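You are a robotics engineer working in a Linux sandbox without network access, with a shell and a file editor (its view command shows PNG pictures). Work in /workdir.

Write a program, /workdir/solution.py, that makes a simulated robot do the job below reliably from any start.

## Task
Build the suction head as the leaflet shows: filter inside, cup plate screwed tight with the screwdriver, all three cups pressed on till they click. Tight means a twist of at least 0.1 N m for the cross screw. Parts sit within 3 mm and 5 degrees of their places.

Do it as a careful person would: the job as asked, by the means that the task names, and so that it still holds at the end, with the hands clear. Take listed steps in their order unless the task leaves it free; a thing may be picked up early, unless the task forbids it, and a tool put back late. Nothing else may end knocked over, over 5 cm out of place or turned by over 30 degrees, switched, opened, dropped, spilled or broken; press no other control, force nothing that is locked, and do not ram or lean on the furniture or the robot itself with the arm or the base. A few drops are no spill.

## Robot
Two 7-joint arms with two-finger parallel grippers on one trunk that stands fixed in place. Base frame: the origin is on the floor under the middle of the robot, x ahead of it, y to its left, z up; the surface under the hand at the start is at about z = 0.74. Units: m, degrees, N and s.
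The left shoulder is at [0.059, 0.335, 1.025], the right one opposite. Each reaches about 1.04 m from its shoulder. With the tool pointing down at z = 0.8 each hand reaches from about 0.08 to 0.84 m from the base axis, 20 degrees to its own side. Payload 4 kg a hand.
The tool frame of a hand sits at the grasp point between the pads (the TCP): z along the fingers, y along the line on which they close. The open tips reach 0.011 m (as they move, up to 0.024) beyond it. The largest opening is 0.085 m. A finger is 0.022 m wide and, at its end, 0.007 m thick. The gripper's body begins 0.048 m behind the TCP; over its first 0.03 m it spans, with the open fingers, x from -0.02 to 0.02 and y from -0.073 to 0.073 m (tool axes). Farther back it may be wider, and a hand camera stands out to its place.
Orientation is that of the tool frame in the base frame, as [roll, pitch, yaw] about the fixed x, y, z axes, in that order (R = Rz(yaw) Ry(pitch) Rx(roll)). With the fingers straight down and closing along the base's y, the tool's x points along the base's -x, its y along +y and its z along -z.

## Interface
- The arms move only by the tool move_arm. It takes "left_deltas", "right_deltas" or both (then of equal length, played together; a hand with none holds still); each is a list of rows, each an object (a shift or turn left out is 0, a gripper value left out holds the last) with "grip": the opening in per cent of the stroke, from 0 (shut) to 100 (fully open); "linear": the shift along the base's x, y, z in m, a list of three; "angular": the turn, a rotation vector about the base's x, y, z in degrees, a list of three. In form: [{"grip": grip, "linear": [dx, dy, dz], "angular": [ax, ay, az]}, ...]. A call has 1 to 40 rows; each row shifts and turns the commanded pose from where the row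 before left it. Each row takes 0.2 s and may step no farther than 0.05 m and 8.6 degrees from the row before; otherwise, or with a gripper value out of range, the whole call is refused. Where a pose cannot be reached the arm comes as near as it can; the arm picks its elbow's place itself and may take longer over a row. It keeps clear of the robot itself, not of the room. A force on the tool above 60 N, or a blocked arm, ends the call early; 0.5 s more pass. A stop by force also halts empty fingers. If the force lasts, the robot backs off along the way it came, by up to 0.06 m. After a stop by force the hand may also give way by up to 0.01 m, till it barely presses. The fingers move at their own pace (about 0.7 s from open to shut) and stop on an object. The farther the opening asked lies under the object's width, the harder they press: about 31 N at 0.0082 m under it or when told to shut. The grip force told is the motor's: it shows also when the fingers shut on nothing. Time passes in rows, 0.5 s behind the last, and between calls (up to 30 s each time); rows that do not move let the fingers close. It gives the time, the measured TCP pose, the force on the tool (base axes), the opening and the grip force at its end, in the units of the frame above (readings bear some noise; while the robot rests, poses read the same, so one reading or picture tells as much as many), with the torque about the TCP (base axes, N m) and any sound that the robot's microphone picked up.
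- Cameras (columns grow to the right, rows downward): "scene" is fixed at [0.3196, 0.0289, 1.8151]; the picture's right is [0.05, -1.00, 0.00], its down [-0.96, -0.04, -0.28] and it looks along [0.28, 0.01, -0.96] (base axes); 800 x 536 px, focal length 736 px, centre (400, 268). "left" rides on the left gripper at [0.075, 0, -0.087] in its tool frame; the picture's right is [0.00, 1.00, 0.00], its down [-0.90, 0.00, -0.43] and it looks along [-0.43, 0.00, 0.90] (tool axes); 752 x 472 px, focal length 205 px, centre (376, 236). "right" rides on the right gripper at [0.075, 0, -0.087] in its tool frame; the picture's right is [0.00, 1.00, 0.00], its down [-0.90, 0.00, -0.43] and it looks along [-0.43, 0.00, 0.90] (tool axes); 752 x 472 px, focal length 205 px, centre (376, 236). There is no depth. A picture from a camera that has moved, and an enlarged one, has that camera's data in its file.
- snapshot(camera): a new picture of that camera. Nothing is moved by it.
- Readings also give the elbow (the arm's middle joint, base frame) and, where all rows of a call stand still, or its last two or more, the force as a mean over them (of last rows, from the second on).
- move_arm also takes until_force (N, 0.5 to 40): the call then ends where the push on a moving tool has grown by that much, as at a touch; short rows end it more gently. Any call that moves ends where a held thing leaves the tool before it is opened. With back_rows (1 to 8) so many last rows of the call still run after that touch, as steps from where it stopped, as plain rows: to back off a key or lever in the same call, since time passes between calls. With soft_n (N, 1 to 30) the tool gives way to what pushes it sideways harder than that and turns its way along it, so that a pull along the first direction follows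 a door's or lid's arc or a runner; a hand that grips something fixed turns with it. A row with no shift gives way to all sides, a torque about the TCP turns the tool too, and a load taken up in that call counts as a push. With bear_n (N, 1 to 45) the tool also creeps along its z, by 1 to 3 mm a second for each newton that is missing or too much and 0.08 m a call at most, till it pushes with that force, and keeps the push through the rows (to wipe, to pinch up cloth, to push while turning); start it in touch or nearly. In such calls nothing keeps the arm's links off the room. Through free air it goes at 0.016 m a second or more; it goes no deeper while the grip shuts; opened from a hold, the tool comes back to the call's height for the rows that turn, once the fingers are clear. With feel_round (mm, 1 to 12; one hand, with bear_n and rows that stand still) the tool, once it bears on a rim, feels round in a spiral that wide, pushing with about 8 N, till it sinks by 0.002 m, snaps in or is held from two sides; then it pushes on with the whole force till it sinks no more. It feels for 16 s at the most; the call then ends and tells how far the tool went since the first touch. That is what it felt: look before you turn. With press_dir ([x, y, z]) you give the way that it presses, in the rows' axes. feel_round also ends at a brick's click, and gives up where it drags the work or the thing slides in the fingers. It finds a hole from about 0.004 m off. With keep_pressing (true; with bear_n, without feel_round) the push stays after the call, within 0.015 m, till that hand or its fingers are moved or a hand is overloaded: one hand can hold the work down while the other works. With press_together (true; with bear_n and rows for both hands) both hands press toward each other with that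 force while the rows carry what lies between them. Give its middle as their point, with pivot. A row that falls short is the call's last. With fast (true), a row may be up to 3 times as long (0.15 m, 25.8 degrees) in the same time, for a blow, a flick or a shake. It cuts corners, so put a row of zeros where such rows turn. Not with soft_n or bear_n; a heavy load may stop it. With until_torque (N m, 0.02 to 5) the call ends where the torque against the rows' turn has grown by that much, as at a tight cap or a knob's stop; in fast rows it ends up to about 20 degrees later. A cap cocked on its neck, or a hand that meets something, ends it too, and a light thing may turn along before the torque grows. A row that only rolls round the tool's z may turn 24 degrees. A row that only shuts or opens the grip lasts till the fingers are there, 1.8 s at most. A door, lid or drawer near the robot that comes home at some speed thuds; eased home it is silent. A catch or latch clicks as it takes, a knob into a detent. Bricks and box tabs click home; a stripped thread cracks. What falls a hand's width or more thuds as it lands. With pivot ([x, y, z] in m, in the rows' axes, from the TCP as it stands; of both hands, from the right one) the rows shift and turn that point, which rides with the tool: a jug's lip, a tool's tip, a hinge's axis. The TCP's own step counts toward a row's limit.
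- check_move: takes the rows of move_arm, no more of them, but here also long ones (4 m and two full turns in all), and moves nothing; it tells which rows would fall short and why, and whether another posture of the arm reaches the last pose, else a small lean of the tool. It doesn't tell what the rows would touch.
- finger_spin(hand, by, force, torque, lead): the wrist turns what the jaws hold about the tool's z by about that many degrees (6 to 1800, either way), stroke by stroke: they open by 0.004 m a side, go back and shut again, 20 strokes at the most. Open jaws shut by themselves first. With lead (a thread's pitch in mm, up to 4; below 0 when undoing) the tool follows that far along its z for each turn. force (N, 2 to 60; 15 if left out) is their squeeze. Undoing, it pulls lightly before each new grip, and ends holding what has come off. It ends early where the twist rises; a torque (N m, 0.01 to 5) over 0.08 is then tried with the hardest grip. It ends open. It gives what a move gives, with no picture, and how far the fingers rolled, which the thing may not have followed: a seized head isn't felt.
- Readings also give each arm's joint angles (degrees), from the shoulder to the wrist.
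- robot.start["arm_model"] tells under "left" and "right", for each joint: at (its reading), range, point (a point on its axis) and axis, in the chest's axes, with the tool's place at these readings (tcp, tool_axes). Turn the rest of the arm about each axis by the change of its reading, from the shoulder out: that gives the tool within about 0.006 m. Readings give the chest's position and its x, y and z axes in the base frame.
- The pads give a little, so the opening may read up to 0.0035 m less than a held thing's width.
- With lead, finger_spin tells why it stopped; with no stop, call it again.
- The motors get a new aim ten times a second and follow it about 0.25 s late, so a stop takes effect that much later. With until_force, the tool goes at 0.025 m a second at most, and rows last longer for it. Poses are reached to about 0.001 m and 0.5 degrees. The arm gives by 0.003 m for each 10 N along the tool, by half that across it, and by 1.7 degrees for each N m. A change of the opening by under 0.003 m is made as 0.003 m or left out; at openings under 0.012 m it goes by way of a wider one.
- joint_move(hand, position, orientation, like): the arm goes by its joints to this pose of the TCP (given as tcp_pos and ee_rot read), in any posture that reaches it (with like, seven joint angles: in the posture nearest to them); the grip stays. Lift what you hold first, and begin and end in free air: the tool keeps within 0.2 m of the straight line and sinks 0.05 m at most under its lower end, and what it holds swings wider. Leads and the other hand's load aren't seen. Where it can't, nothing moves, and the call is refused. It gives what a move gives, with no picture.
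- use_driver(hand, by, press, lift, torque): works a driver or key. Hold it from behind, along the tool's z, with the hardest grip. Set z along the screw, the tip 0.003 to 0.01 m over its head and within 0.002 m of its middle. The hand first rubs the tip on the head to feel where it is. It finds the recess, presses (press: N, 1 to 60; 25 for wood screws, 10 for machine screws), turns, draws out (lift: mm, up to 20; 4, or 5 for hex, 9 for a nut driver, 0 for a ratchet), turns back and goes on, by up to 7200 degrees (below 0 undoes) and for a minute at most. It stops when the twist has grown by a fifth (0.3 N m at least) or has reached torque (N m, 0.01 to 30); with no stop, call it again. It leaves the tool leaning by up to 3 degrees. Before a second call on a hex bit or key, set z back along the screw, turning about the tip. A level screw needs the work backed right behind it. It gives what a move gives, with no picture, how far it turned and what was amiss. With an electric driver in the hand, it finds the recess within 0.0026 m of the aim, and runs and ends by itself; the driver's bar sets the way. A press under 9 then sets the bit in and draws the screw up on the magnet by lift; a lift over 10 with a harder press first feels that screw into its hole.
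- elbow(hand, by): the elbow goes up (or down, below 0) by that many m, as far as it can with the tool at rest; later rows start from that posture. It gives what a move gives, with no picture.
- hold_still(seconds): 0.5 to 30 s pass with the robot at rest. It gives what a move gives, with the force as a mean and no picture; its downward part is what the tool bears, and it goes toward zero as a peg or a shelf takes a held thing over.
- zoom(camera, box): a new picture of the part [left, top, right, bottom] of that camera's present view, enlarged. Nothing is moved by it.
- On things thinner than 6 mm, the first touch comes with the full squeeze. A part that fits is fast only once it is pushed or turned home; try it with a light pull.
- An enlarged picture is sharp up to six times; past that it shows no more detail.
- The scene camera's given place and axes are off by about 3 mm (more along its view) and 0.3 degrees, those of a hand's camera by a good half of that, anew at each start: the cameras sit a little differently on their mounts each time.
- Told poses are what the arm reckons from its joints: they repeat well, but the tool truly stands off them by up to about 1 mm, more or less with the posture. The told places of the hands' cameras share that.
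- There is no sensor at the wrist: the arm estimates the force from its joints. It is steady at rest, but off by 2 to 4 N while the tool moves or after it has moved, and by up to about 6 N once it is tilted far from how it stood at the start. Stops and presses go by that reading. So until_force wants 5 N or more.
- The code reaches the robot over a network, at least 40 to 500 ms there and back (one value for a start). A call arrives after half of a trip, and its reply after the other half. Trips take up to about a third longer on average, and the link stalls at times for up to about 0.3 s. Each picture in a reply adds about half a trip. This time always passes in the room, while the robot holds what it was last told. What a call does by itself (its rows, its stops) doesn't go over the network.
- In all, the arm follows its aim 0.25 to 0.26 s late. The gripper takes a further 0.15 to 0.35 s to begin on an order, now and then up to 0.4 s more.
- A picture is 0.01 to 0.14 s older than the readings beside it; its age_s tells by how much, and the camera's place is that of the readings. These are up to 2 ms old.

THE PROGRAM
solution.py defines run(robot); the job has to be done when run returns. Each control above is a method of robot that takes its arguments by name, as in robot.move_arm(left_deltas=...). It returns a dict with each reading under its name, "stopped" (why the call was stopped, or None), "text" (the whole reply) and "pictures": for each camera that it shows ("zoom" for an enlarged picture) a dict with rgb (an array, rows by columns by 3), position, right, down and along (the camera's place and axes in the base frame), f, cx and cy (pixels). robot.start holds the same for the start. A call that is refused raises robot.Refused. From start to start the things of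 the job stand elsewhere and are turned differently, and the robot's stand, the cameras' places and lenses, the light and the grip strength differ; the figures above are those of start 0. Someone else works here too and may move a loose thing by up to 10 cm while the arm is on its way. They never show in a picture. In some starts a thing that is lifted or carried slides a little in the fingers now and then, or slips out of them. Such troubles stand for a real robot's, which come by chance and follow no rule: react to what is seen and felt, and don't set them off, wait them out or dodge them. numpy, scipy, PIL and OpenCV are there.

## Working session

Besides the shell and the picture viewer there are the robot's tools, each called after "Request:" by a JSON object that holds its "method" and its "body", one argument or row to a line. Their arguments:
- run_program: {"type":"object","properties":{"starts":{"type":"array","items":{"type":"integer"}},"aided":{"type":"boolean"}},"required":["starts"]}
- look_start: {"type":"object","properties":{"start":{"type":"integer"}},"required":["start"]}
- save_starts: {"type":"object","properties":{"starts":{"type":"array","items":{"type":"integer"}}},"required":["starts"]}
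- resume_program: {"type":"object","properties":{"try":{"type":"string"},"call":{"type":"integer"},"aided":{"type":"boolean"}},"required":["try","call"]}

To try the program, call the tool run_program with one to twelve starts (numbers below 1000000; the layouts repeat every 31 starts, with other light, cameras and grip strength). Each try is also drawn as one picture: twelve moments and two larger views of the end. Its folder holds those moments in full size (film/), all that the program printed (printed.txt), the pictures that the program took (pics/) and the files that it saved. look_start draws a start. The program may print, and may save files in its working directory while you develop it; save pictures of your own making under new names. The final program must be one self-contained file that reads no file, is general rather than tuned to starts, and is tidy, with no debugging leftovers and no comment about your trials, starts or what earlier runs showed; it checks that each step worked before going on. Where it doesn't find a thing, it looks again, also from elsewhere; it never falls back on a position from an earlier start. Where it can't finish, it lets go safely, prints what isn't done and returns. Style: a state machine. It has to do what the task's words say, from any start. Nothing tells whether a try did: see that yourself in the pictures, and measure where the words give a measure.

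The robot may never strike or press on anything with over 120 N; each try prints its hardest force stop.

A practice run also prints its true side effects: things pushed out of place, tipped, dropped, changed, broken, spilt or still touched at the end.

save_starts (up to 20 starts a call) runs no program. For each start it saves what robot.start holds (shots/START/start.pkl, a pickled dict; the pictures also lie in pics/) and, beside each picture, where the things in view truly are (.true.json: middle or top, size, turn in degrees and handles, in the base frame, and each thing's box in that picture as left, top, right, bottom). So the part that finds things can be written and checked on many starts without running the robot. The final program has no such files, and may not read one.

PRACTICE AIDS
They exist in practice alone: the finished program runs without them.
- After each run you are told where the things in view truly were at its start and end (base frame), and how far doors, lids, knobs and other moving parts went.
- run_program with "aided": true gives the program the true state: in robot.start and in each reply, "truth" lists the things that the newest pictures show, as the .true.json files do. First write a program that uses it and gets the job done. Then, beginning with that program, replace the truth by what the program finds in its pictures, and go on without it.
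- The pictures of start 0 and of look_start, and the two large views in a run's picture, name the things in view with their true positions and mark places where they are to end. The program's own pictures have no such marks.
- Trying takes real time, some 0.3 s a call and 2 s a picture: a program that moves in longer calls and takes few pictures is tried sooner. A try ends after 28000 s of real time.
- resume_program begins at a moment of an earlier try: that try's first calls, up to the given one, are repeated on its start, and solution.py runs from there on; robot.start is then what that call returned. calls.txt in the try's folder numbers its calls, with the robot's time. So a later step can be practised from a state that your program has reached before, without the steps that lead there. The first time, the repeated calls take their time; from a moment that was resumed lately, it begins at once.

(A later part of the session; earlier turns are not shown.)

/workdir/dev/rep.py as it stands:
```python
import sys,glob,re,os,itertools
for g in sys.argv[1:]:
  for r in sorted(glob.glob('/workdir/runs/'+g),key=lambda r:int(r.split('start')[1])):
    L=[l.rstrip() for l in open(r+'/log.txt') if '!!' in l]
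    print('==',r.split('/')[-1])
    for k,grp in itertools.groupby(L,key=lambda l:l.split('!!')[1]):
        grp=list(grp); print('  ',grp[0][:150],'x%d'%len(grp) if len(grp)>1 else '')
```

```bash
cd /workdir; cat src/60_hands*
```

```text
# ----------------------------------------------------------- finding and handling

STROKE_TURN = 270
TILES = [np.array([x, y, TABLE]) for y in (-0.26, 0.04, 0.34) for x in (0.4, 0.62, 0.84)]


def probing(pitch, rings):
    """Level offsets from the middle outward, on a grid of triangles."""
    grid = [pitch * (i * X + j * heading(60)) for i, j in itertools.product(range(-rings, rings + 1), repeat=2)]
    return sorted((p for p in grid if np.linalg.norm(p) < pitch * (rings + 0.01)), key=np.linalg.norm)


class Worker:
    """The skills that the job's steps are made of: to find, take, carry, set in and put down."""

    def __init__(self, robot):
        readings = dict(robot.start)
        self.left, self.right = self.arms = [Arm(robot, name, readings) for name in ("left", "right")]
        self.scene = Camera(robot, "scene")
        self.bench, self.last_taken, self.tried = None, None, []

    def other(self, arm):
        return self.right if arm is self.left else self.left

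    # Getting about

    def travel(self, arm, goal, alone=True):
        """Takes a hand to a pose by the lowest way that clears the bench."""
        if near(arm.pose, goal, 0.003, 2):
            return
        if alone and not near(self.other(arm).pose, self.other(arm).parking, 0.01, 5):
            self.travel(self.other(arm), self.other(arm).parking, alone=False)
        relief, points = self.bench.relief(), arm.points()
        aside = pose([0.45, 0.15 * arm.side, 0.9], tool_axes(120 * arm.side))
        for by_way_of, height in itertools.product(([], [aside]), np.arange(0.03, 0.2, 0.02)):
            way = [arm.within_reach(raised(T, max(0, TABLE + height - apply(T, points)[:, 2].min())))
                   for T in (arm.pose, *by_way_of, goal)]
            cruise = arm.path(way, 0.012, 4)[len(arm.path(way[:1], 0.012, 4)) - 1:]
            if all(relief.room(apply(raised(T, -0.012), points)) == 0.012 for T in cruise) and arm.can_follow(way + [goal]):
                return arm.go(*way, goal, step=0.03 if arm.load else 0.045)
        raise Setback(f"the {arm.name} hand has no clear way")

    def park(self):
        for arm in self.arms:
            self.travel(arm, arm.parking, alone=False)

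    # Finding

    def scan(self, look, in_the_way):
        """Notes the loose things that one camera shows; look(point, radius) takes its pictures."""
        bench = self.bench
        for kind, guesses in bench.coloured_spots(look(), in_the_way):
            known = [t for t in bench.all(kind) if any(apart(t.middle, foot) < 0.008 for foot, _ in guesses)]
            middle = np.mean([foot for foot, _ in guesses], axis=0) + 0.02 * Z
            thing = known[0] if known else bench.recognise(kind, look(middle, kind.radius + 0.03), guesses, 0.007)
            if thing:
                bench.note(thing)
        if bench.unseen(SCREW):
            marks = [mark for tile in TILES for mark in bench.small_marks(look(tile, 0.17), in_the_way)]
            examined, screws = [screw.middle for screw in bench.all(SCREW)], []
            for _, point in sorted(marks, key=lambda mark: -mark[0])[:10]:
                if sum(bench.trust(screw) > 0.42 for screw in screws) < bench.unseen(SCREW) \
                        and all(apart(point, p) > 0.01 for p in examined):
                    examined.append(point)
                    view = look(point, 0.03)
                    guesses = [(foot, None) for foot in bench.footings(SCREW, view, point)]
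                    screws += filter(None, [guesses and bench.recognise(SCREW, view, guesses, 0.003)])
            for screw in sorted(screws, key=bench.trust, reverse=True)[:bench.unseen(SCREW)]:
                bench.note(screw)

    def survey(self):
        """Finds the loose things with the scene camera and, while some are missing, with the hands' cameras."""
        self.park()
        self.scan(self.scene.look, [])
        for (x, y, yaw), arm in itertools.product(((0.0, 0.1, 170), (-0.15, 0.2, 30)), self.arms):
            if any(self.bench.unseen(kind) for kind in KINDS):
                lookout = pose(origin(self.bench.housing) + [x, y * arm.side, 0.14], tool_axes(yaw * arm.side))
                self.travel(arm, arm.within_reach(lookout))
                self.scan(arm.look, moved(arm.pose, [box(*b.T) for b in hand_boxes(arm.opening)[:7]]))

    def find(self, kind):
        self.survey()
        if not self.bench.all(kind):
            raise Setback(f"no {kind.name} is to be seen")
        return self.bench.all(kind)

    def look_again(self, arm, thing):
        """A close look at a thing under the hand; returns it as it now lies."""
        kind = thing.kind
        hint = bearing(thing.pose[:3, 0] if kind is CUP_PLATE else thing.axis)
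        floors = [floor for floor in self.bench.floors(kind, thing.middle) if abs(floor - thing.floor) < 0.02]
        guesses = [(np.append(thing.middle[:2], floor), hint) for floor in floors or [thing.floor]]
        self.bench.forget(thing)
        seen = self.bench.recognise(kind, arm.look(thing.middle, kind.radius + 0.012), guesses, 0.004)
        if not seen:
            self.bench.misses.append(thing.middle)
            raise Setback(f"the {kind.name} is not where it was")
        self.bench.note(seen)
        return seen

    def confirm(self, kind, seats):
        """Looks which of these seats hold their part, and records those; returns whether the kind is complete."""
        self.park()
        view = self.scene.look(origin(self.bench.housing), 0.1)
        self.bench.mounted = [thing for thing in self.bench.mounted if thing.kind is not kind]
        for seat in seats:
            seen, quality = fit([view], SEATED_LOOKS[kind], seat, (0.002, 0.002, 0), rounds=5)
            if quality > Bench.LEAST_QUALITY[kind] and apart(origin(seen), origin(seat)) < min(0.003, kind.width / 7):
                self.bench.mounted.append(Thing(kind, seat))
        return not self.bench.free_seats(kind)

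    # Taking

    def plan(self, thing, goals, arms, for_good=True, limit=np.inf, more=()):
        """The best grasp that brings a thing to one of the goals: for good, or just to another place."""
        grasps = plain_grasps if thing.kind is not SCREW else head_grasps if for_good else any_screw_grasps
        return best_grasp(arms, thing, grasps(thing), goals, self.bench.relief(thing, more), self.tried, limit)

    def take(self, thing, plan):
        """Takes a thing by the grasp that plan(thing) gives; returns the arm, or None if there is no grasp."""
        for looks in range(4):
            grasp = plan(thing)
            if not grasp:
                return None
            arm = grasp.arm
            if looks and hovers(arm, grasp):
                break
            try:
                if abs(arm.opening - grasp.opening) > 0.002:
                    arm.grip(grasp.opening)
                self.travel(arm, arm.within_reach(raised(grasp.pose, HOVER)))
            except Setback:
                self.tried.append(grasp.pose)
                raise
            if looks < 3:
                thing = self.look_again(arm, thing)
        self.tried.append(grasp.pose)
        self.close_on(thing, grasp)
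        self.last_taken = thing
        arm.lift(0.02, step=0.008)
        return arm

    def close_on(self, thing, grasp):
        arm, kind = grasp.arm, thing.kind
        if abs(arm.opening - grasp.opening) > 0.002:
            arm.grip(grasp.opening)
        arm.go_exactly(raised(grasp.pose, HOVER - 0.005))
        self.bench.forget(thing)
        if arm.lower(HOVER - 0.005, 10, 0.004) and origin(arm.pose)[2] > origin(grasp.pose)[2] + 0.003:
            raise Setback(f"the fingers met something on their way to the {kind.name}")
        rise = 0.0
        if kind is SCREW and arm.lower(0.004, 5, 0.001):
            rise = origin(arm.pose)[2] + 0.001 - origin(grasp.pose)[2]
            arm.lift(0.001)
        arm.go_exactly(raised(grasp.pose, rise))
        hold = inverse(raised(arm.pose, -rise)) @ thing.pose
        arm.grip(0)
        least, most = (0.003, 0.021) if kind is SCREW else (0.55 * kind.width, kind.width + 0.003)
        if not least < arm.opening < most:
            arm.grip(grasp.opening)
            raise Setback(f"the fingers did not close on the {kind.name}")
        arm.load = Thing(kind, shifted(hold, -apply(hold, kind.grip_at * Z)[1] * Y))

    def check_load(self, arm):
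        """Measures how the load sits in the fingers; returns the picture."""
        kind = arm.load.kind
        view = arm.look(arm.held.along(0.3 * kind.length), kind.radius + 0.02)
        pivot = pose(arm.load.along(kind.grip_at))
        squeeze = np.diag([1, min(1, arm.opening / kind.width) if kind is SUCTION_CUP else 1, 1, 1])
        looks = [(name, moved(squeeze @ inverse(pivot) @ arm.load.pose, solids))
                 for name, solids in HELD_LOOKS.get(kind, kind.looks)]
        shift = (0.0015, 0.0007, 0.0002) if kind is SCREW else (0.002, 0.0007, 0.0015)
        T, quality = fit([view], looks, arm.pose @ pivot, shift, (1, 3, 2.5), arm.pose[:3, :3], rounds=5)
        arm.load = Thing(kind, inverse(arm.pose) @ T @ inverse(pivot) @ arm.load.pose, quality)
        if quality < 0.3:
            raise Setback(f"the {kind.name} sits askew in the fingers")
        return view

    # Giving up the load

    def choose_goal(self, arm, goals):
        _, goal = best_goal(arm, arm.load.pose, max(arm.opening, arm.load.kind.width) + 0.006, goals, self.bench.relief())
        if goal is None:
            raise Setback(f"the {arm.load.kind.name} cannot be brought to its place as it is held")
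        return goal

    def bring(self, arm, goal, height, marks=None):
        """Carries the load to this height over the goal; returns the goal as the marks round it show it there."""
        self.travel(arm, raised(goal @ inverse(arm.load.pose), height))
        view = self.check_load(arm)
        if not marks:
            return goal
        seen, quality = fit([view], marks, goal, (0.002, 0.002, 0), hidden=arm.held.solids, rounds=5)
        return seen if quality > 0.35 else goal

    def set_in(self, arm, goal, depth, slack, offsets):
        """Lowers the load into a seat of this depth till it is within the slack of the goal, trying each offset."""
        for offset in offsets:
            seat = shifted(goal, offset) @ inverse(arm.load.pose)
            arm.go_exactly(raised(seat, depth + 0.003))
            arm.lower(depth + 0.006)
            if origin(arm.pose)[2] < origin(seat)[2] + slack:
                return
            arm.lift(origin(seat)[2] + depth + 0.003 - origin(arm.pose)[2], step=0.004)
        raise Setback(f"the {arm.load.kind.name} does not go in")

    def release(self, arm, play=0.008):
        """Opens the fingers a little and lifts them off."""
        arm.let_go(max(arm.opening, arm.load.kind.width) + play)
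        arm.lift(HOVER, step=0.01)

    def put_down(self, arm, goals):
        goal = self.choose_goal(arm, goals)
        self.travel(arm, raised(goal @ inverse(arm.load.pose), 0.02))
        arm.lower(0.033)
        self.release(arm)

    def move_aside(self, thing, side):
        """Moves a thing to a spare place, where either hand can take it well; returns whether it could."""
        places = spare_places(thing.kind, self.bench.relief(), side)
        arm = self.take(thing, lambda seen: self.plan(seen, places, self.arms, for_good=False))
        if arm:
            self.put_down(arm, places)
        return bool(arm)

    def fetch(self, kind, goals, arms=None):
        """Takes a thing so that it can go to one of the goals, moving awkward ones or their neighbours first."""
        arms = arms or self.arms
        side = min(arms, key=lambda arm: apart(arm.shoulder, origin(goals[0][0]))).side
        for limit in (9, 14, 19, np.inf):
            things = self.find(kind)
            plans = [(grasp.cost, i) for i, thing in enumerate(things) if (grasp := self.plan(thing, goals, arms, limit=limit))]
            if plans:
                arm = self.take(things[min(plans)[1]], lambda seen: self.plan(seen, goals, arms, limit=limit + 3))
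                if arm:
                    return arm
                continue
            neighbours = [t for t in self.bench.loose if t.kind not in (kind, DRIVER)
                          and any(apart(t.middle, thing.middle) < t.kind.radius + 0.06 for thing in things)]
            any(self.move_aside(thing, side) for thing in things + neighbours)
        for thing in self.bench.all(kind):
            self.bench.forget(thing)
        raise Setback(f"there is no way to take the {kind.name}")

    def hand_over(self, giver, hold, width):
        """The other hand takes the screwdriver, to hold it in this way where it is so wide."""
        taker = self.other(giver)
        taker.grip(width + 0.025)
        self.travel(taker, backed(giver.held.pose @ inverse(hold), 0.08), alone=False)
        view = taker.look(giver.held.middle, 0.1)
        to_middle = pose(0.11 * Z)
        looks = [(name, moved(inverse(to_middle), solids)) for name, solids in HELD_LOOKS[DRIVER]]
        hidden = moved(giver.pose, [box(*b.T) for b in hand_boxes(giver.opening)[:6]])
        seen, quality = fit([view], looks, giver.held.pose @ to_middle, (0.0015, 0.0015, 0.001), (1, 1, 0),
                            giver.held.pose[:3, :3], hidden, rounds=5)
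        if quality < 0.3:
            raise Setback("the screwdriver does not show where it should be held")
        grasp = seen @ inverse(to_middle) @ inverse(hold)
        taker.go_exactly(backed(grasp, 0.06))
        taker.move(grasp, step=0.004, until_force=8)
        if not near(taker.pose, grasp, 0.004, 3):
            taker.go(backed(taker.pose, 0.08))
            raise Setback("the fingers met the screwdriver too early")
        taker.grip(0)
        if abs(taker.opening - width) > 0.004:
            taker.grip(width + 0.025)
            taker.go(backed(taker.pose, 0.08))
            raise Setback("the fingers did not close on the screwdriver")
        taker.load = Thing(DRIVER, hold)
        giver.let_go(giver.opening + 0.025)
        giver.go(backed(giver.pose, 0.09), step=0.02)

    # Cups

    def push_home(self, arm, seat):
        """Presses on a loose cup with the shut fingers."""
        arm.grip(0)
        rim = apply(raised(seat, LOOSE_CUP - CUP_SEAT), SUCTION_CUP.length * Z)
        touches = [backed(pose(rim, tool_axes(yaw) @ turn(Y, pitch)), fingertip(0))
                   for pitch in (0, -10, 10, -20, 20) for yaw in range(0, 360, 15)]
        touch = min(touches, key=lambda T: arm.strain(T) + angle(T[:3, 2], -Z) / 5 + difference(arm.pose, T)[1] / 90)
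        self.travel(arm, raised(touch, 0.005))
        arm.lower(0.025)
        arm.press(origin(touch)[2] - 0.02)
        arm.lift(HOVER)

    def straighten(self, arm, seat, grasp):
        """Sets a cup upright, as it has some play on its nipple; returns whether it stands straight."""
        for _ in range(5):
            arm.grip(SUCTION_CUP.width + 0.013)
            self.travel(arm, raised(grasp, HOVER))
            view = arm.look(apply(seat, 0.02 * Z), 0.04)
            seen, quality = fit([view], SUCTION_CUP.looks, seat, (0.0003, 0.0003, 0.0005), (4, 4, 0), rounds=5)
            if quality < 0.45 or angle(seen[:3, 2], Z) < 2.3:
                return quality >= 0.45
            lean = SUCTION_CUP.grip_at * seen[:3, 2] * [1, 1, 0]
            arm.go_exactly(shifted(grasp, lean + 0.025 * Z))
            arm.lower(0.025, 10, 0.004)
            arm.grip(0)
            arm.go(shifted(arm.pose, -lean - 0.0015 * unit(lean)), step=0.002)
        arm.grip(SUCTION_CUP.width + 0.013)
        return False

    # Driving

    def driver_axes(self, arm, head):
        """How to hold the screwdriver at a stroke's start: upright, or leaning as far as the arm's length asks."""
        boss = apply(self.bench.housing, (BOSS_TOP + 0.015) * Z)
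        toward = np.cross(Z, unit((arm.shoulder - head) * [1, 1, 0]))
        yaw = arm.posture(pose(head + 0.16 * Z, tool_axes(0)))[3] + STROKE_TURN / 2 + 5
        R = tool_axes(yaw) @ arm.load.pose[:3, :3]
        for lean in range(12):
            leaning = swing(R[:, 2], turn(toward, lean) @ Z) @ R
            poses = [pose(boss, leaning)] + [pose(head, leaning @ turn(Z, -a)) for a in range(0, STROKE_TURN + 1, 45)]
            if all(arm.posture(T @ inverse(arm.load.pose))[0] < 0.725 for T in poses):
                break
        return leaning

    def find_bit(self, arm, R):
        """Measures where the bit is: by a touch on the plate's boss, and in a picture with the boss behind it."""
        boss = apply(self.bench.housing, BOSS_TOP * Z)
        self.travel(arm, pose(boss + 0.012 * Z, R) @ inverse(arm.load.pose))
        for _ in range(3):
            if not arm.lower(0.025, 5, 0.001):
                raise Setback("the bit does not touch the plate")
            excess = origin(arm.held.pose)[2] - boss[2]
            arm.load = Thing(DRIVER, arm.load.pose @ pose(-excess * Z))
            if abs(excess) < 0.0006:
                break
        arm.lift(0.01)
        view, held = arm.look(origin(arm.held.pose), 0.03), arm.held.pose
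        seen, quality = held, 0.0
        for slide, spin in itertools.product((0, -0.004, 0.004, -0.008, 0.008, -0.012, 0.012), (0, 45)):
            T = shifted(held, slide * arm.pose[:3, 0]) @ pose(rotation=turn(Z, spin))
            if quality < 0.65:
                result = fit([view], [("dark", WINGS)], T, (0.002, 0.0015, 0), (0, 0, 20), arm.pose[:3, :3], moved(T, BLADE))
                seen, quality = max(result, (seen, quality), key=lambda pair: pair[1])
        if quality < 0.4:
            raise Setback("the bit does not show where it should be")
        tip = apply(inverse(arm.pose), origin(seen))
        arm.load = Thing(DRIVER, pose(tip, swing(arm.load.axis, arm.load.along(0.165) - tip) @ arm.load.pose[:3, :3]))

    def set_bit(self, arm, head, R):
        """Lowers the bit into the recess of the screw head at this point."""
        arm.go(*[pose(head + height * Z, R) @ inverse(arm.load.pose) for height in (0.022, 0.005)], step=0.012)
        arm.rest()
        miss = (head - origin(arm.held.pose)) * [1, 1, 0]
        if np.linalg.norm(miss) > 0.0005:
            arm.go(shifted(arm.pose, miss - 0.001 * Z))
        arm.lower(0.016, 5, 0.001)

    def find_head(self, arm, seat):
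        """The top of the screw that stands in this seat, as the driving hand sees it, or None."""
        top = apply(seat, SCREW.length * Z)
        self.find_bit(arm, self.driver_axes(arm, top))
        self.travel(arm, pose(top + 0.035 * Z, self.driver_axes(arm, top)) @ inverse(arm.load.pose))
        seen, quality = fit([arm.look(top, 0.03)], SEATED_LOOKS[SCREW], seat, (0.002, 0.002, 0),
                            hidden=arm.held.solids, rounds=5)
        return apply(seen, SCREW.length * Z) if quality > 0.48 else None

    def drive(self, arm, head):
        """Drives the screw whose head stood at this point, stroke by stroke, till it is down and the twist rises."""
        def left_to_go():
            return origin(arm.held.pose)[2] - (head[2] - RECESS - SCREW_TRAVEL)

        least = SCREW_TRAVEL
        for _ in range(14):
            self.find_bit(arm, self.driver_axes(arm, head))
            R = self.driver_axes(arm, head)
            self.set_bit(arm, head, R)
            risen = arm.twist(head, R[:, 2], STROKE_TURN, 8.2 if min(least, left_to_go()) > 0.0016 else 3.0)
            least = min(least, left_to_go())
            tight = risen and left_to_go() < 0.0012 and arm.twist(head, R[:, 2], 24, 2.0)
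            arm.lift(0.03, step=0.006)
            if tight:
                return
        raise Setback("the screw does not get tight")
```

```bash
cd /workdir; cat src/70_job*; cat dev/debug.py; cat build.sh resume.sh; ls dev; ls runs | tail -20
```

```text
# ---------------------------------------------------------------------- the job

HANDOVER = pose([0.42, -0.06, 0.805], axes([0, 1, 1], Z))
HANDLE_HOLD = inverse(pose(0.155 * Z, axes(-Z, Y)))


class Job(Worker):
    """The state machine. Each state returns the next one; after a Setback it is entered anew by way of recover."""
    PATIENCE = 16

    def __init__(self, robot):
        super().__init__(robot)
        self.interrupted, self.felt_home = None, {CUP_PLATE: [], SUCTION_CUP: []}
        self.head, self.tight = None, 0
        self.driver_home, self.blade_hold = None, None

    def run(self):
        state, visits = self.get_ready, Counter()
        while state:
            visits[state] += 1
            if visits[state] > self.PATIENCE:
                state = self.give_up
            try:
                following = state()
            except Setback as setback:
                print(f"{state.__name__}: {setback}")
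                if state != self.recover:
                    self.interrupted, visits[self.recover] = state, 0
                following = self.recover
            state = following

    def get_ready(self):
        for arm in self.arms:
            arm.unwind()
            arm.calibrate()
            arm.go(raised(arm.pose, 0.09), arm.parking)
        return self.find_fixtures

    def find_fixtures(self):
        if self.bench:
            self.park()
        self.scene.balance(self.scene.look(np.array([0.5, 0.05, TABLE]), 0.15))
        view = self.scene.look()
        housing, leaflet = find_housing(view), find_leaflet(view)
        if housing is None or leaflet is None:
            raise Setback("the housing or the leaflet is not to be seen")
        looks = [("red", SEAL), ("dark", TAPPED_HOLES)]
        housing, _ = fit([self.scene.look(origin(housing), 0.06)], looks, housing, (0.002, 0.002, 0))
        self.bench = Bench(housing, leaflet)
        places = []
        for yaw in (60, 240):
            self.travel(self.left, pose(origin(housing) + 0.07 * Z, tool_axes(yaw)))
            T, quality = fit([self.left.look(origin(housing), 0.06)], looks, housing, (0.006, 0.006, 0), (0, 0, 2), rounds=5)
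            if quality < 0.4:
                raise Setback("the housing is not where it seemed to be")
            places.append(T)
        error = np.mean([origin(T) for T in places], axis=0) - origin(housing)
        yaw = np.mean([bearing(T[:3, 0]) for T in places])
        self.scene.error = self.scene.error + error
        self.bench = Bench(pose(origin(housing) + error, turn(Z, yaw)), shifted(leaflet, error))
        return self.insert_filter

    def insert_filter(self):
        seats = self.bench.seats(AIR_FILTER)
        if self.confirm(AIR_FILTER, seats):
            return self.clear_round_housing
        goals = spun(seats)
        arm = self.fetch(AIR_FILTER, goals)
        goal = self.bring(arm, self.choose_goal(arm, goals), 0.045, [("red", moved(pose(FILTER_DEPTH * Z), SEAL))])
        self.set_in(arm, goal, FILTER_DEPTH, 0.004, probing(0.0015, 2))
        self.release(arm)
        return self.insert_filter

    def clear_round_housing(self):
        """Moves away the screws and cups that the growing head would overhang."""
        self.survey()
        bench = self.bench
        head = moved(bench.housing, CUP_PLATE.solids) + [s for seat in bench.seats(SUCTION_CUP) for s in moved(seat, CUP)]
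        for thing in bench.all(SCREW) + bench.all(SUCTION_CUP):
            places = spare_places(thing.kind, bench.relief(), 1)
            if apart(thing.middle, origin(bench.housing)) < 0.16:
                now, later = (self.plan(thing, places, self.arms, False, more=more) for more in ((), head))
                if now and (not later or later.cost > now.cost + 2.5) and self.move_aside(thing, 1):
                    return self.clear_round_housing
        return self.seat_plate

    def seat_plate(self):
        if self.confirm(CUP_PLATE, self.felt_home[CUP_PLATE]):
            return self.stand_screw
        goal = self.bench.housing
        arm = self.fetch(CUP_PLATE, [(goal, 0)])
        self.bring(arm, goal, 0.035)
        self.set_in(arm, goal, 0.014, 0.0025, probing(0.0012, 2))
        self.felt_home[CUP_PLATE] = [goal]
        self.bench.mounted.append(Thing(CUP_PLATE, goal))
        self.release(arm)
        return self.seat_plate

    def stand_screw(self):
        seats = [raised(seat, -SCREW_TRAVEL * (i < self.tight)) for i, seat in enumerate(self.bench.seats(SCREW))]
        if self.confirm(SCREW, seats):
            return self.take_driver
        goals = spun([raised(seat, 0.002) for seat in self.bench.free_seats(SCREW)])
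        arm = self.fetch(SCREW, goals)
        if abs(arm.opening - SCREW.width) > 0.002:
            raise Setback("the screw is not held by its head")
        goal = self.bring(arm, self.choose_goal(arm, goals), 0.016, [("dark", [ring(0.0034, PLATE_TOP - 0.0025)])])
        self.set_in(arm, goal, PLATE_TOP - 0.002, 0.003, probing(0.0012, 2))
        self.release(arm, 0.005)
        return self.stand_screw

    def take_driver(self):
        """The right hand lifts the screwdriver by its blade, and the left takes its handle from behind."""
        giver = self.fetch(DRIVER, [(HANDOVER, 0)], [self.right])
        if self.driver_home is None:
            self.driver_home = self.last_taken.pose
        self.blade_hold = giver.load.pose
        self.travel(giver, HANDOVER @ inverse(giver.load.pose))
        self.hand_over(giver, HANDLE_HOLD, 0.031)
        return self.tighten

    def tighten(self):
        if not self.left.load:
            return self.take_driver
        if self.head is None:
            self.head = self.find_head(self.left, self.bench.seats(SCREW)[self.tight])
        if self.head is None:
            return self.return_driver
        self.drive(self.left, self.head)
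        self.head, self.tight = None, self.tight + 1
        return self.tighten if self.tight < SCREW.count else self.return_driver

    def return_driver(self):
        goals = [(raised(self.driver_home, 0.003), 0)]
        if self.left.load:
            self.travel(self.left, HANDOVER @ inverse(self.left.load.pose))
            self.hand_over(self.left, self.blade_hold, DRIVER.width)
            self.put_down(self.right, goals)
        driver, home = self.find(DRIVER)[0], Thing(DRIVER, self.driver_home)
        if apart(driver.middle, home.middle) < 0.015 and angle(driver.axis, home.axis) < 10:
            return self.press_cup if self.tight == SCREW.count else self.stand_screw
        self.put_down(self.fetch(DRIVER, goals), goals)
        return self.return_driver

    def press_cup(self):
        if self.confirm(SUCTION_CUP, self.felt_home[SUCTION_CUP]):
            print("The suction head is built.")
            return None
        goals = spun(self.bench.free_seats(SUCTION_CUP))
        arm = self.fetch(SUCTION_CUP, goals)
        seat = self.choose_goal(arm, goals)
        nipple = moved(pose(-NIPPLES[0] - CUP_SEAT * Z), BRASS[1:2]) + lathe((-0.005, 0.0078), (0.0005, 0.0078))
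        goal = self.bring(arm, seat, 0.032, [("brass", nipple)])
        grasp, clicks = goal @ inverse(arm.load.pose), arm.clicks
        self.set_in(arm, goal, 0.01, 0.012, [np.zeros(3)])
        arm.press(origin(grasp)[2] - 0.004)
        self.release(arm, 0.012)
        if arm.clicks == clicks:
            self.push_home(arm, goal)
        if arm.clicks == clicks:
            raise Setback("the cup does not click")
        self.bench.mounted.append(Thing(SUCTION_CUP, seat))
        self.felt_home[SUCTION_CUP] = [cup.pose for cup in self.bench.built_in(SUCTION_CUP)]
        if not self.straighten(arm, goal, grasp):
            print("A cup may not stand quite straight.")
        return self.press_cup

    def recover(self):
        """Lifts the hands clear and frees them; only a screwdriver in working hold is kept."""
        for arm in sorted(self.arms, key=lambda arm: bool(arm.load)):
            if self.bench and not near(arm.pose, arm.parking, 0.01, 5):
                arm.lift(HOVER if not arm.load else 0.03)
            if arm.load and arm.load.kind is not DRIVER:
                self.put_down(arm, spare_places(arm.load.kind, self.bench.relief(), arm.side))
            elif arm.load and not near(arm.load.pose, HANDLE_HOLD, 0.05, 30):
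                home = self.last_taken.pose if self.driver_home is None else self.driver_home
                self.put_down(arm, [(raised(home, 0.003), 0)])
        return self.interrupted

    def give_up(self):
        """Leaves the hands empty and clear, and tells what is not done."""
        if self.driver_home is not None:
            with suppress(Setback):
                self.return_driver()
        for arm in self.arms:
            with suppress(Setback):
                if arm.load:
                    arm.lower(arm.held.floor - TABLE + 0.005, step=0.005)
                    self.release(arm)
        if self.bench:
            with suppress(Setback):
                self.park()
        for kind in (AIR_FILTER, CUP_PLATE, SCREW, SUCTION_CUP):
            missing = len(self.bench.free_seats(kind)) if self.bench else kind.count
            if missing:
                print(f"Not done: {missing} x {kind.name} not in place.")
        if self.tight < SCREW.count:
            print(f"Not done: {SCREW.count - self.tight} x screw not tight.")


def run(robot):
    Job(robot).run()

# ---- development aids (not part of the final program)
import os, time, pickle, traceback
np.set_printoptions(precision=4, suppress=True, linewidth=200)
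DBG = dict(n=0, truth=[], calls=0, t=0)
os.makedirs('dbg', exist_ok=True)
NAMES = {'air filter': AIR_FILTER, 'cup plate': CUP_PLATE, 'cross screw': SCREW, 'suction cup': SUCTION_CUP, 'cross screwdriver': DRIVER}
import builtins
LOG = open('log.txt', 'w'); MOVES = open('moves.txt', 'w')
def say(*a): builtins.print('[%d %.0fs]' % (DBG['calls'], DBG['t']), *a, file=LOG, flush=True)
def print(*a): say('!!', *a)
class Spy:
    def __init__(s, robot): s._r = robot; s.start = robot.start; s.Refused = robot.Refused
    def __getattr__(s, name):
        f = getattr(s._r, name)
        def g(**kw):
            DBG['calls'] += 1
            r = f(**kw)
            if 'truth' in r and r.get('pictures'): DBG['truth'] = r['truth']
            if 't' in r: DBG['t'] = r['t']
            if 'left_tcp_pos' in r:
                for h in ('left', 'right'):
                    if h + '_deltas' in kw or kw.get('hand') == h:
                        builtins.print(DBG['calls'], name, h, len(kw.get(h + '_deltas', [])), {k: v for k, v in kw.items() if 'deltas' not in k}, [x for x in kw.get(h + '_deltas', [])[:1] if 'grip' in x], r[h + '_tcp_pos'], r[h + '_ee_rot'], 'F', r[h + '_wrist_force'], 'w', r[h + '_opening'], r[h + '_gripper_force'], r[h + '_joint angles'], (r['stopped'] or '')[:70], file=MOVES, flush=True)
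            if name == 'check_move' and 'every row is in reach' not in r['text']: say('   check_move:', r['text'][:160].replace('\n', ' '))
            heard = [l for l in r['text'].split('\n') if 'heard' in l]
            if heard: say('   ', heard)
            if r.get('stopped') and 'as much as was asked' not in r['stopped']: say('   stop:', r['stopped'][:150])
            if name == 'use_driver': say('   ', [l for l in r['text'].split('\n') if not l.startswith(('left', 'right', 'chest', 't:'))])
            return r
        return g
def overlay(view, items, tag):
    DBG['n'] += 1
    im = np.clip(view.rgb * 160, 0, 255).astype(np.uint8)[..., ::-1].copy()
    for solids in items:
        try: p, n = view.outline(solids, count=70)
        except Exception: continue
        for u in view.project(p): cv2.circle(im, (int(u[0] * 8), int(u[1] * 8)), 7, (0, 0, 255), -1, cv2.LINE_AA, 3)
    cv2.putText(im, '%d %s' % (DBG['calls'], tag), (5, 25), 0, 0.8, (0, 255, 255), 2)
    cv2.imwrite('dbg/%03d_%s.jpg' % (DBG['n'], tag.split()[0]), im)
    if KEEP_VIEWS:
        v = View.__new__(View); v.__dict__.update(view.__dict__); v.shades = {}; v.rgb = view.rgb.astype(np.float16)
        pickle.dump(dict(view=v.__dict__, items=items, truth=DBG['truth'], tag=tag, extra=DBG.pop('extra', None)), open('dbg/%03d_%s.pkl' % (DBG['n'], tag.split()[0]), 'wb'))
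KEEP_VIEWS = True
def versus(thing):
    tr = [u for u in DBG['truth'] if NAMES.get(u['name']) is thing.kind]
    m = thing.middle if thing.kind is not CUP_PLATE else apply(thing.pose, [-0.0145, 0, 0.015])
    s = '%s q%.2f at %s tilt %.0f' % (thing.kind.name, thing.quality, m.round(4), angle(thing.axis, Z))
    if thing.kind is CUP_PLATE: s += ' yaw %.1f' % wrap(bearing(thing.pose[:3, 0]) - 90)
    if not tr: return s
    u = min(tr, key=lambda u: np.linalg.norm(np.array(u['centre']) - m))
    return s + ' | off %s tilt %s yaw %s' % (((m - u['centre']) * 1000).round(1), u['tilt'], u['yaw'])
_rec = Bench.recognise
def recognise(self, kind, view, guesses, doubt):
    keep = dict(Bench.LEAST_QUALITY); Bench.LEAST_QUALITY[kind] = -1
    t = _rec(self, kind, view, guesses, doubt); Bench.LEAST_QUALITY.update(keep)
    who = 'scene' if view.position[2] > 1.3 else 'hand'
    say('  see(%s)' % who, versus(t)); DBG['extra'] = guesses
    overlay(view, [moved(t.pose, s) for _, s in kind.looks], '%s_%s q%.2f' % (who, kind.name, t.quality))
    return t if t.quality > keep[kind] else None
Bench.recognise = recognise
_look = Camera.look
def look(self, *a, **k):
    DBG['view'] = _look(self, *a, **k); return DBG['view']
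Camera.look = look
def wrap_method(cls, name, before=None, after=None):
    f = getattr(cls, name, None)
    if f is None: return
    def g(self, *a, **k):
        if before: before(self, *a, **k)
        r = None
        try:
            r = f(self, *a, **k); return r
        finally:
            if after:
                try: after(self, r, *a, **k)
                except Exception: say(traceback.format_exc())
    g.__name__ = name; setattr(cls, name, g)
def describe(T):
    yaw, lean = yaw_and_lean(T[:3, :3]); return '%s yaw %.0f lean %.0f@%.0f' % (origin(T).round(4), yaw, np.linalg.norm(lean), bearing(-T[:3, 2]))
def before_load(s, arm, *a, **k): DBG['hold'] = arm.load.pose
def after_load(s, r, arm, *a, **k):
    if not arm.load: return
    h = arm.held; d = arm.load.along(h.kind.grip_at) - apply(DBG['hold'], h.kind.grip_at * Z)
    h.quality = arm.load.quality; say('  load', versus(h), 'moved', (d * 1000).round(1), rotation_vector(arm.load.pose[:3, :3] @ DBG['hold'][:3, :3].T).round(1), 'open', arm.opening)
    DBG['extra'] = (arm.pose, DBG['hold'], arm.opening)
    overlay(DBG['view'], [moved(h.pose, s) for _, s in HELD_LOOKS.get(h.kind, h.kind.looks)], 'load_%s q%.2f' % (h.kind.name, h.quality))
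wrap_method(Worker, 'check_load', before_load, after_load)
wrap_method(Worker, 'close_on', lambda s, t, g: say(' grasp', t.kind.name, g.arm.name, describe(g.pose), 'open %.3f cost %.1f' % (g.opening, g.cost)),
            lambda s, r, t, g: say('  closed', g.arm.opening, 'off', ((origin(g.arm.pose) - origin(g.pose)) * 1000).round(1), 'q', g.arm.read('joint angles')))
wrap_method(Worker, 'set_in', lambda s, arm, goal, *a, **k: (say(' set_in', describe(goal @ inverse(arm.load.pose)), 'q', arm.read('joint angles')), DBG.update(goal=goal)), lambda s, *a, **k: DBG.pop('goal', None))
wrap_method(Arm, 'lower', None, lambda arm, r, *a, **k: 'goal' in DBG and arm.load and say('   poke', r, ((origin(arm.held.pose) - origin(DBG['goal'])) * 1000).round(1), arm.read('wrist_force')))
wrap_method(Worker, 'put_down', None, lambda s, r, arm, g: say(' put down', describe(arm.pose)))
wrap_method(Arm, 'calibrate', None, lambda s, r: say('calibrated', s.name, s.camera.error * 1000, s.read('joint angles')))
wrap_method(Job, 'find_fixtures', None, lambda s, r: s.bench and say('housing', origin(s.bench.housing), bearing(s.bench.housing[:3, 0]), s.scene.error))
_fit = fit
def fit(views, looks, T, *a, **k):
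    r = _fit(views, looks, T, *a, **k)
    who = __import__('sys')._getframe(1).f_code.co_name
    if who == 'find_bit': DBG.setdefault('qs', []).append(round(r[1], 2))
    elif who not in ('refit', 'check_load', 'calibrate'):
        say('  fit in', who, 'q%.2f' % r[1], 'moved', ((origin(r[0]) - origin(T)) * 1000).round(1), rotation_vector(r[0][:3, :3] @ T[:3, :3].T).round(1), 'to', origin(r[0]).round(4))
        DBG['extra'] = (T, a, k); overlay(views[0], [moved(r[0], s) for _, s in looks], '%s q%.2f' % (who, r[1]))
    return r
def enc(x):
    if isinstance(x, Thing): return ('Thing', x.kind.name, x.pose, x.quality)
    if isinstance(x, Kind): return ('Kind', x.name)
    if isinstance(x, View): return ('View', {**x.__dict__, 'shades': {}, 'rgb': x.rgb.astype(np.float16)})
    if isinstance(x, Bench): return ('Bench', enc(x.__dict__))
    if isinstance(x, list): return [enc(y) for y in x]
    if isinstance(x, dict): return {enc(k): enc(v) for k, v in x.items()}
    return x
def dec(x):
    K = {k.name: k for k in KINDS}
    if isinstance(x, tuple) and isinstance(x[0], str):
        if x[0] == 'Thing': return Thing(K[x[1]], x[2], x[3])
        if x[0] == 'Kind': return K[x[1]]
        if x[0] == 'View': v = View.__new__(View); v.__dict__.update(x[1]); v.rgb = v.rgb.astype(np.float32); return v
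        if x[0] == 'Bench': b = Bench(None, None); b.__dict__.update(dec(x[1])); return b
    if isinstance(x, list): return [dec(y) for y in x]
    if isinstance(x, dict): return {dec(k): dec(v) for k, v in x.items()}
    return x
def dump(job, name):
    os.makedirs('states', exist_ok=True)
    d = {k: enc(v) for k, v in job.__dict__.items() if k not in ('left', 'right', 'arms', 'scene', 'interrupted')}
    cams = [(c.white, c.error) for c in (job.scene, job.left.camera, job.right.camera)]
    pickle.dump(dict(job=d, cams=cams, loads=[enc(a.load) for a in job.arms], state=name), open('states/%d_%s.pkl' % (DBG['calls'], name), 'wb'))
    say('STATE', name)
STATES = 'insert_filter clear_round_housing seat_plate stand_screw take_driver tighten return_driver press_cup give_up'.split()
for _n in STATES: wrap_method(Job, _n, lambda s, _n=_n: dump(s, _n))
RESUME = None
def restore(robot):
    import base64, zlib
    call, blob = RESUME; d = pickle.loads(zlib.decompress(base64.b64decode(blob)))
    job = Job(Spy(robot)); job.__dict__.update(dec(d['job'])); DBG['calls'] = call + 3
    for c, (w, e) in zip((job.scene, job.left.camera, job.right.camera), d['cams']): c.white, c.error = w, e
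    for a, l in zip(job.arms, d['loads']): a.load = dec(l); a.at_rest = False
    job.get_ready = getattr(job, d['state'])
    return job
def tipinfo(arm): return ((origin(arm.held.pose) - DBG['hole']) * 1000).round(1) if arm.load else None
wrap_method(Worker, 'drive', lambda s, arm, head: DBG.update(hole=head))
wrap_method(Worker, 'find_bit', None, lambda s, r, arm, R: arm.load and (say('  bit', (origin(arm.load.pose) * 1000).round(1), 'q', DBG.pop('qs', None), 'lean %.0f' % angle(R[:, 2], Z), arm.read('joint angles')),
            overlay(DBG['view'], [arm.held.solids[-2:]], 'bit')))
wrap_method(Worker, 'set_bit', None, lambda s, r, arm, *a: say('   touch', tipinfo(arm)))
wrap_method(Arm, 'twist', None, lambda arm, r, p, ax, deg, pace: say('   twist', deg, pace, r, tipinfo(arm), arm.read('wrist_force'), 'j7', arm.read('joint angles')[6]))
wrap_method(Arm, 'press', None, lambda arm, r, f: say('   press', arm.clicks, round(1000 * (origin(arm.pose)[2] - f), 1), arm.read('wrist_force'), arm.load and origin(arm.held.pose).round(4)))
def run(robot):
    t0 = time.process_time()
    try: (restore(robot) if RESUME else Job(Spy(robot))).run()
    except Exception: say('!! CRASH', traceback.format_exc()[-1500:]); builtins.print('CRASH')
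    say('cpu', round(time.process_time() - t0))
#!/bin/bash
# build.sh [final|extra.py]
cd /workdir
cat src/*.py > solution.py
if [ "$1" != final ]; then cat dev/debug.py >> solution.py; [ -n "$1" ] && cat "$1" >> solution.py; fi
python3 -m py_compile solution.py && wc -l solution.py
#!/bin/bash
# resume.sh RUN CALL [extra.py]
cd /workdir
python3 - "$1" "$2" > /tmp/res.py <<'P'
import sys,glob,base64,zlib
f=sorted(glob.glob('/workdir/runs/%s/states/%s_*.pkl'%tuple(sys.argv[1:3])))[-1]
print('RESUME = (%s, %r)'%(sys.argv[2], base64.b64encode(zlib.compress(open(f,'rb').read())).decode()))
P
[ -n "$3" ] && cat "$3" >> /tmp/res.py
./build.sh /tmp/res.py
__pycache__
an.py
b1.py
b2.py
base.py
c1.py
c2.py
collect.py
debug.py
ed.py
fin.py
h1.py
lib.py
m1.py
m2.py
m3.py
m4.py
m5.py
m6.py
m6b.py
rep.py
s1.py
sheet.py
x_top.py
022_start1
022_start2
022_start3
023_start3
024_start3
025_start0
025_start10
025_start3
025_start8
026_start3
027_start3
028_start3
029_start0
029_start1
029_start2
029_start4
029_start5
029_start6
029_start7
029_start8
```

```bash
cd /workdir; python3 dev/rep.py '029*' | cut -c1-160 | head -120; ls runs/029_start6 runs/029_start6/film
```

```text
== 029_start0
   [136 167s] !! seat_plate: the plate is not where it was 
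   [312 422s] !! take_driver: the screwdriver slipped out of the right hand 
   [800 1462s] !! The suction head is built. 
== 029_start1
   [312 451s] !! stand_screw: the screw sits askew in the fingers x2
   [853 1570s] !! press_cup: the fingers did not close on the cup 
   [869 1595s] !! press_cup: the fingers met something on their way to the cup 
   [894 1633s] !! press_cup: the left hand was stopped: it fell short 
   [947 1714s] !! The suction head is built. 
== 029_start2
   [239 333s] !! stand_screw: the screw slipped out of the right hand x2
   [321 406s] !! stand_screw: there is no way to take the screw x13
   [810 691s] !! Not done: 1 x screw not in place. 
   [810 691s] !! Not done: 3 x cup not in place. 
   [810 691s] !! Not done: 2 x screw not tight. 
== 029_start4
   [775 1509s] !! The suction head is built. 
== 029_start5
   [147 184s] !! seat_plate: the plate slipped out of the left hand 
   [158 197s] !! seat_plate: the plate is not where it was 
   [341 469s] !! take_driver: the screwdriver slipped out of the right hand 
   [369 507s] !! take_driver: no screwdriver is to be seen x15
   [793 1109s] !! Not done: 3 x cup not in place. 
   [793 1109s] !! Not done: 2 x screw not tight. 
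== 029_start6
   [110 173s] !! seat_plate: the plate is not where it was 
   [236 395s] !! stand_screw: the fingers did not close on the screw 
   [265 438s] !! stand_screw: the screw is not where it was x10
   [692 1077s] !! stand_screw: the screw does not go in x2
   [913 1453s] !! stand_screw: the screw is not where it was x2
   [941 1496s] !! Not done: 2 x screw not in place. 
   [941 1496s] !! Not done: 3 x cup not in place. 
   [941 1496s] !! Not done: 2 x screw not tight. 
== 029_start7
   [446 932s] !! tighten: the left hand was stopped: it fell short 
   [754 1650s] !! A cup may not stand quite straight. 
   [823 1774s] !! The suction head is built. 
== 029_start8
   [64 73s] !! insert_filter: the filter is not where it was 
   [206 294s] !! stand_screw: the screw slipped out of the right hand 
   [328 434s] !! stand_screw: there is no way to take the screw x13
   [739 686s] !! Not done: 1 x screw not in place. 
   [739 686s] !! Not done: 3 x cup not in place. 
   [739 686s] !! Not done: 2 x screw not tight. 
runs/029_start6:
calls.txt
dbg
film
film.png
log.txt
moves.txt
pics
printed.txt
solution.py
states

runs/029_start6/film:
00_0s.png
01_70s.png
02_118s.png
03_215s.png
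04_333s.png
05_525s.png
06_605s.png
07_783s.png
08_916s.png
09_1222s.png
10_1428s.png
11_1496s.png
```

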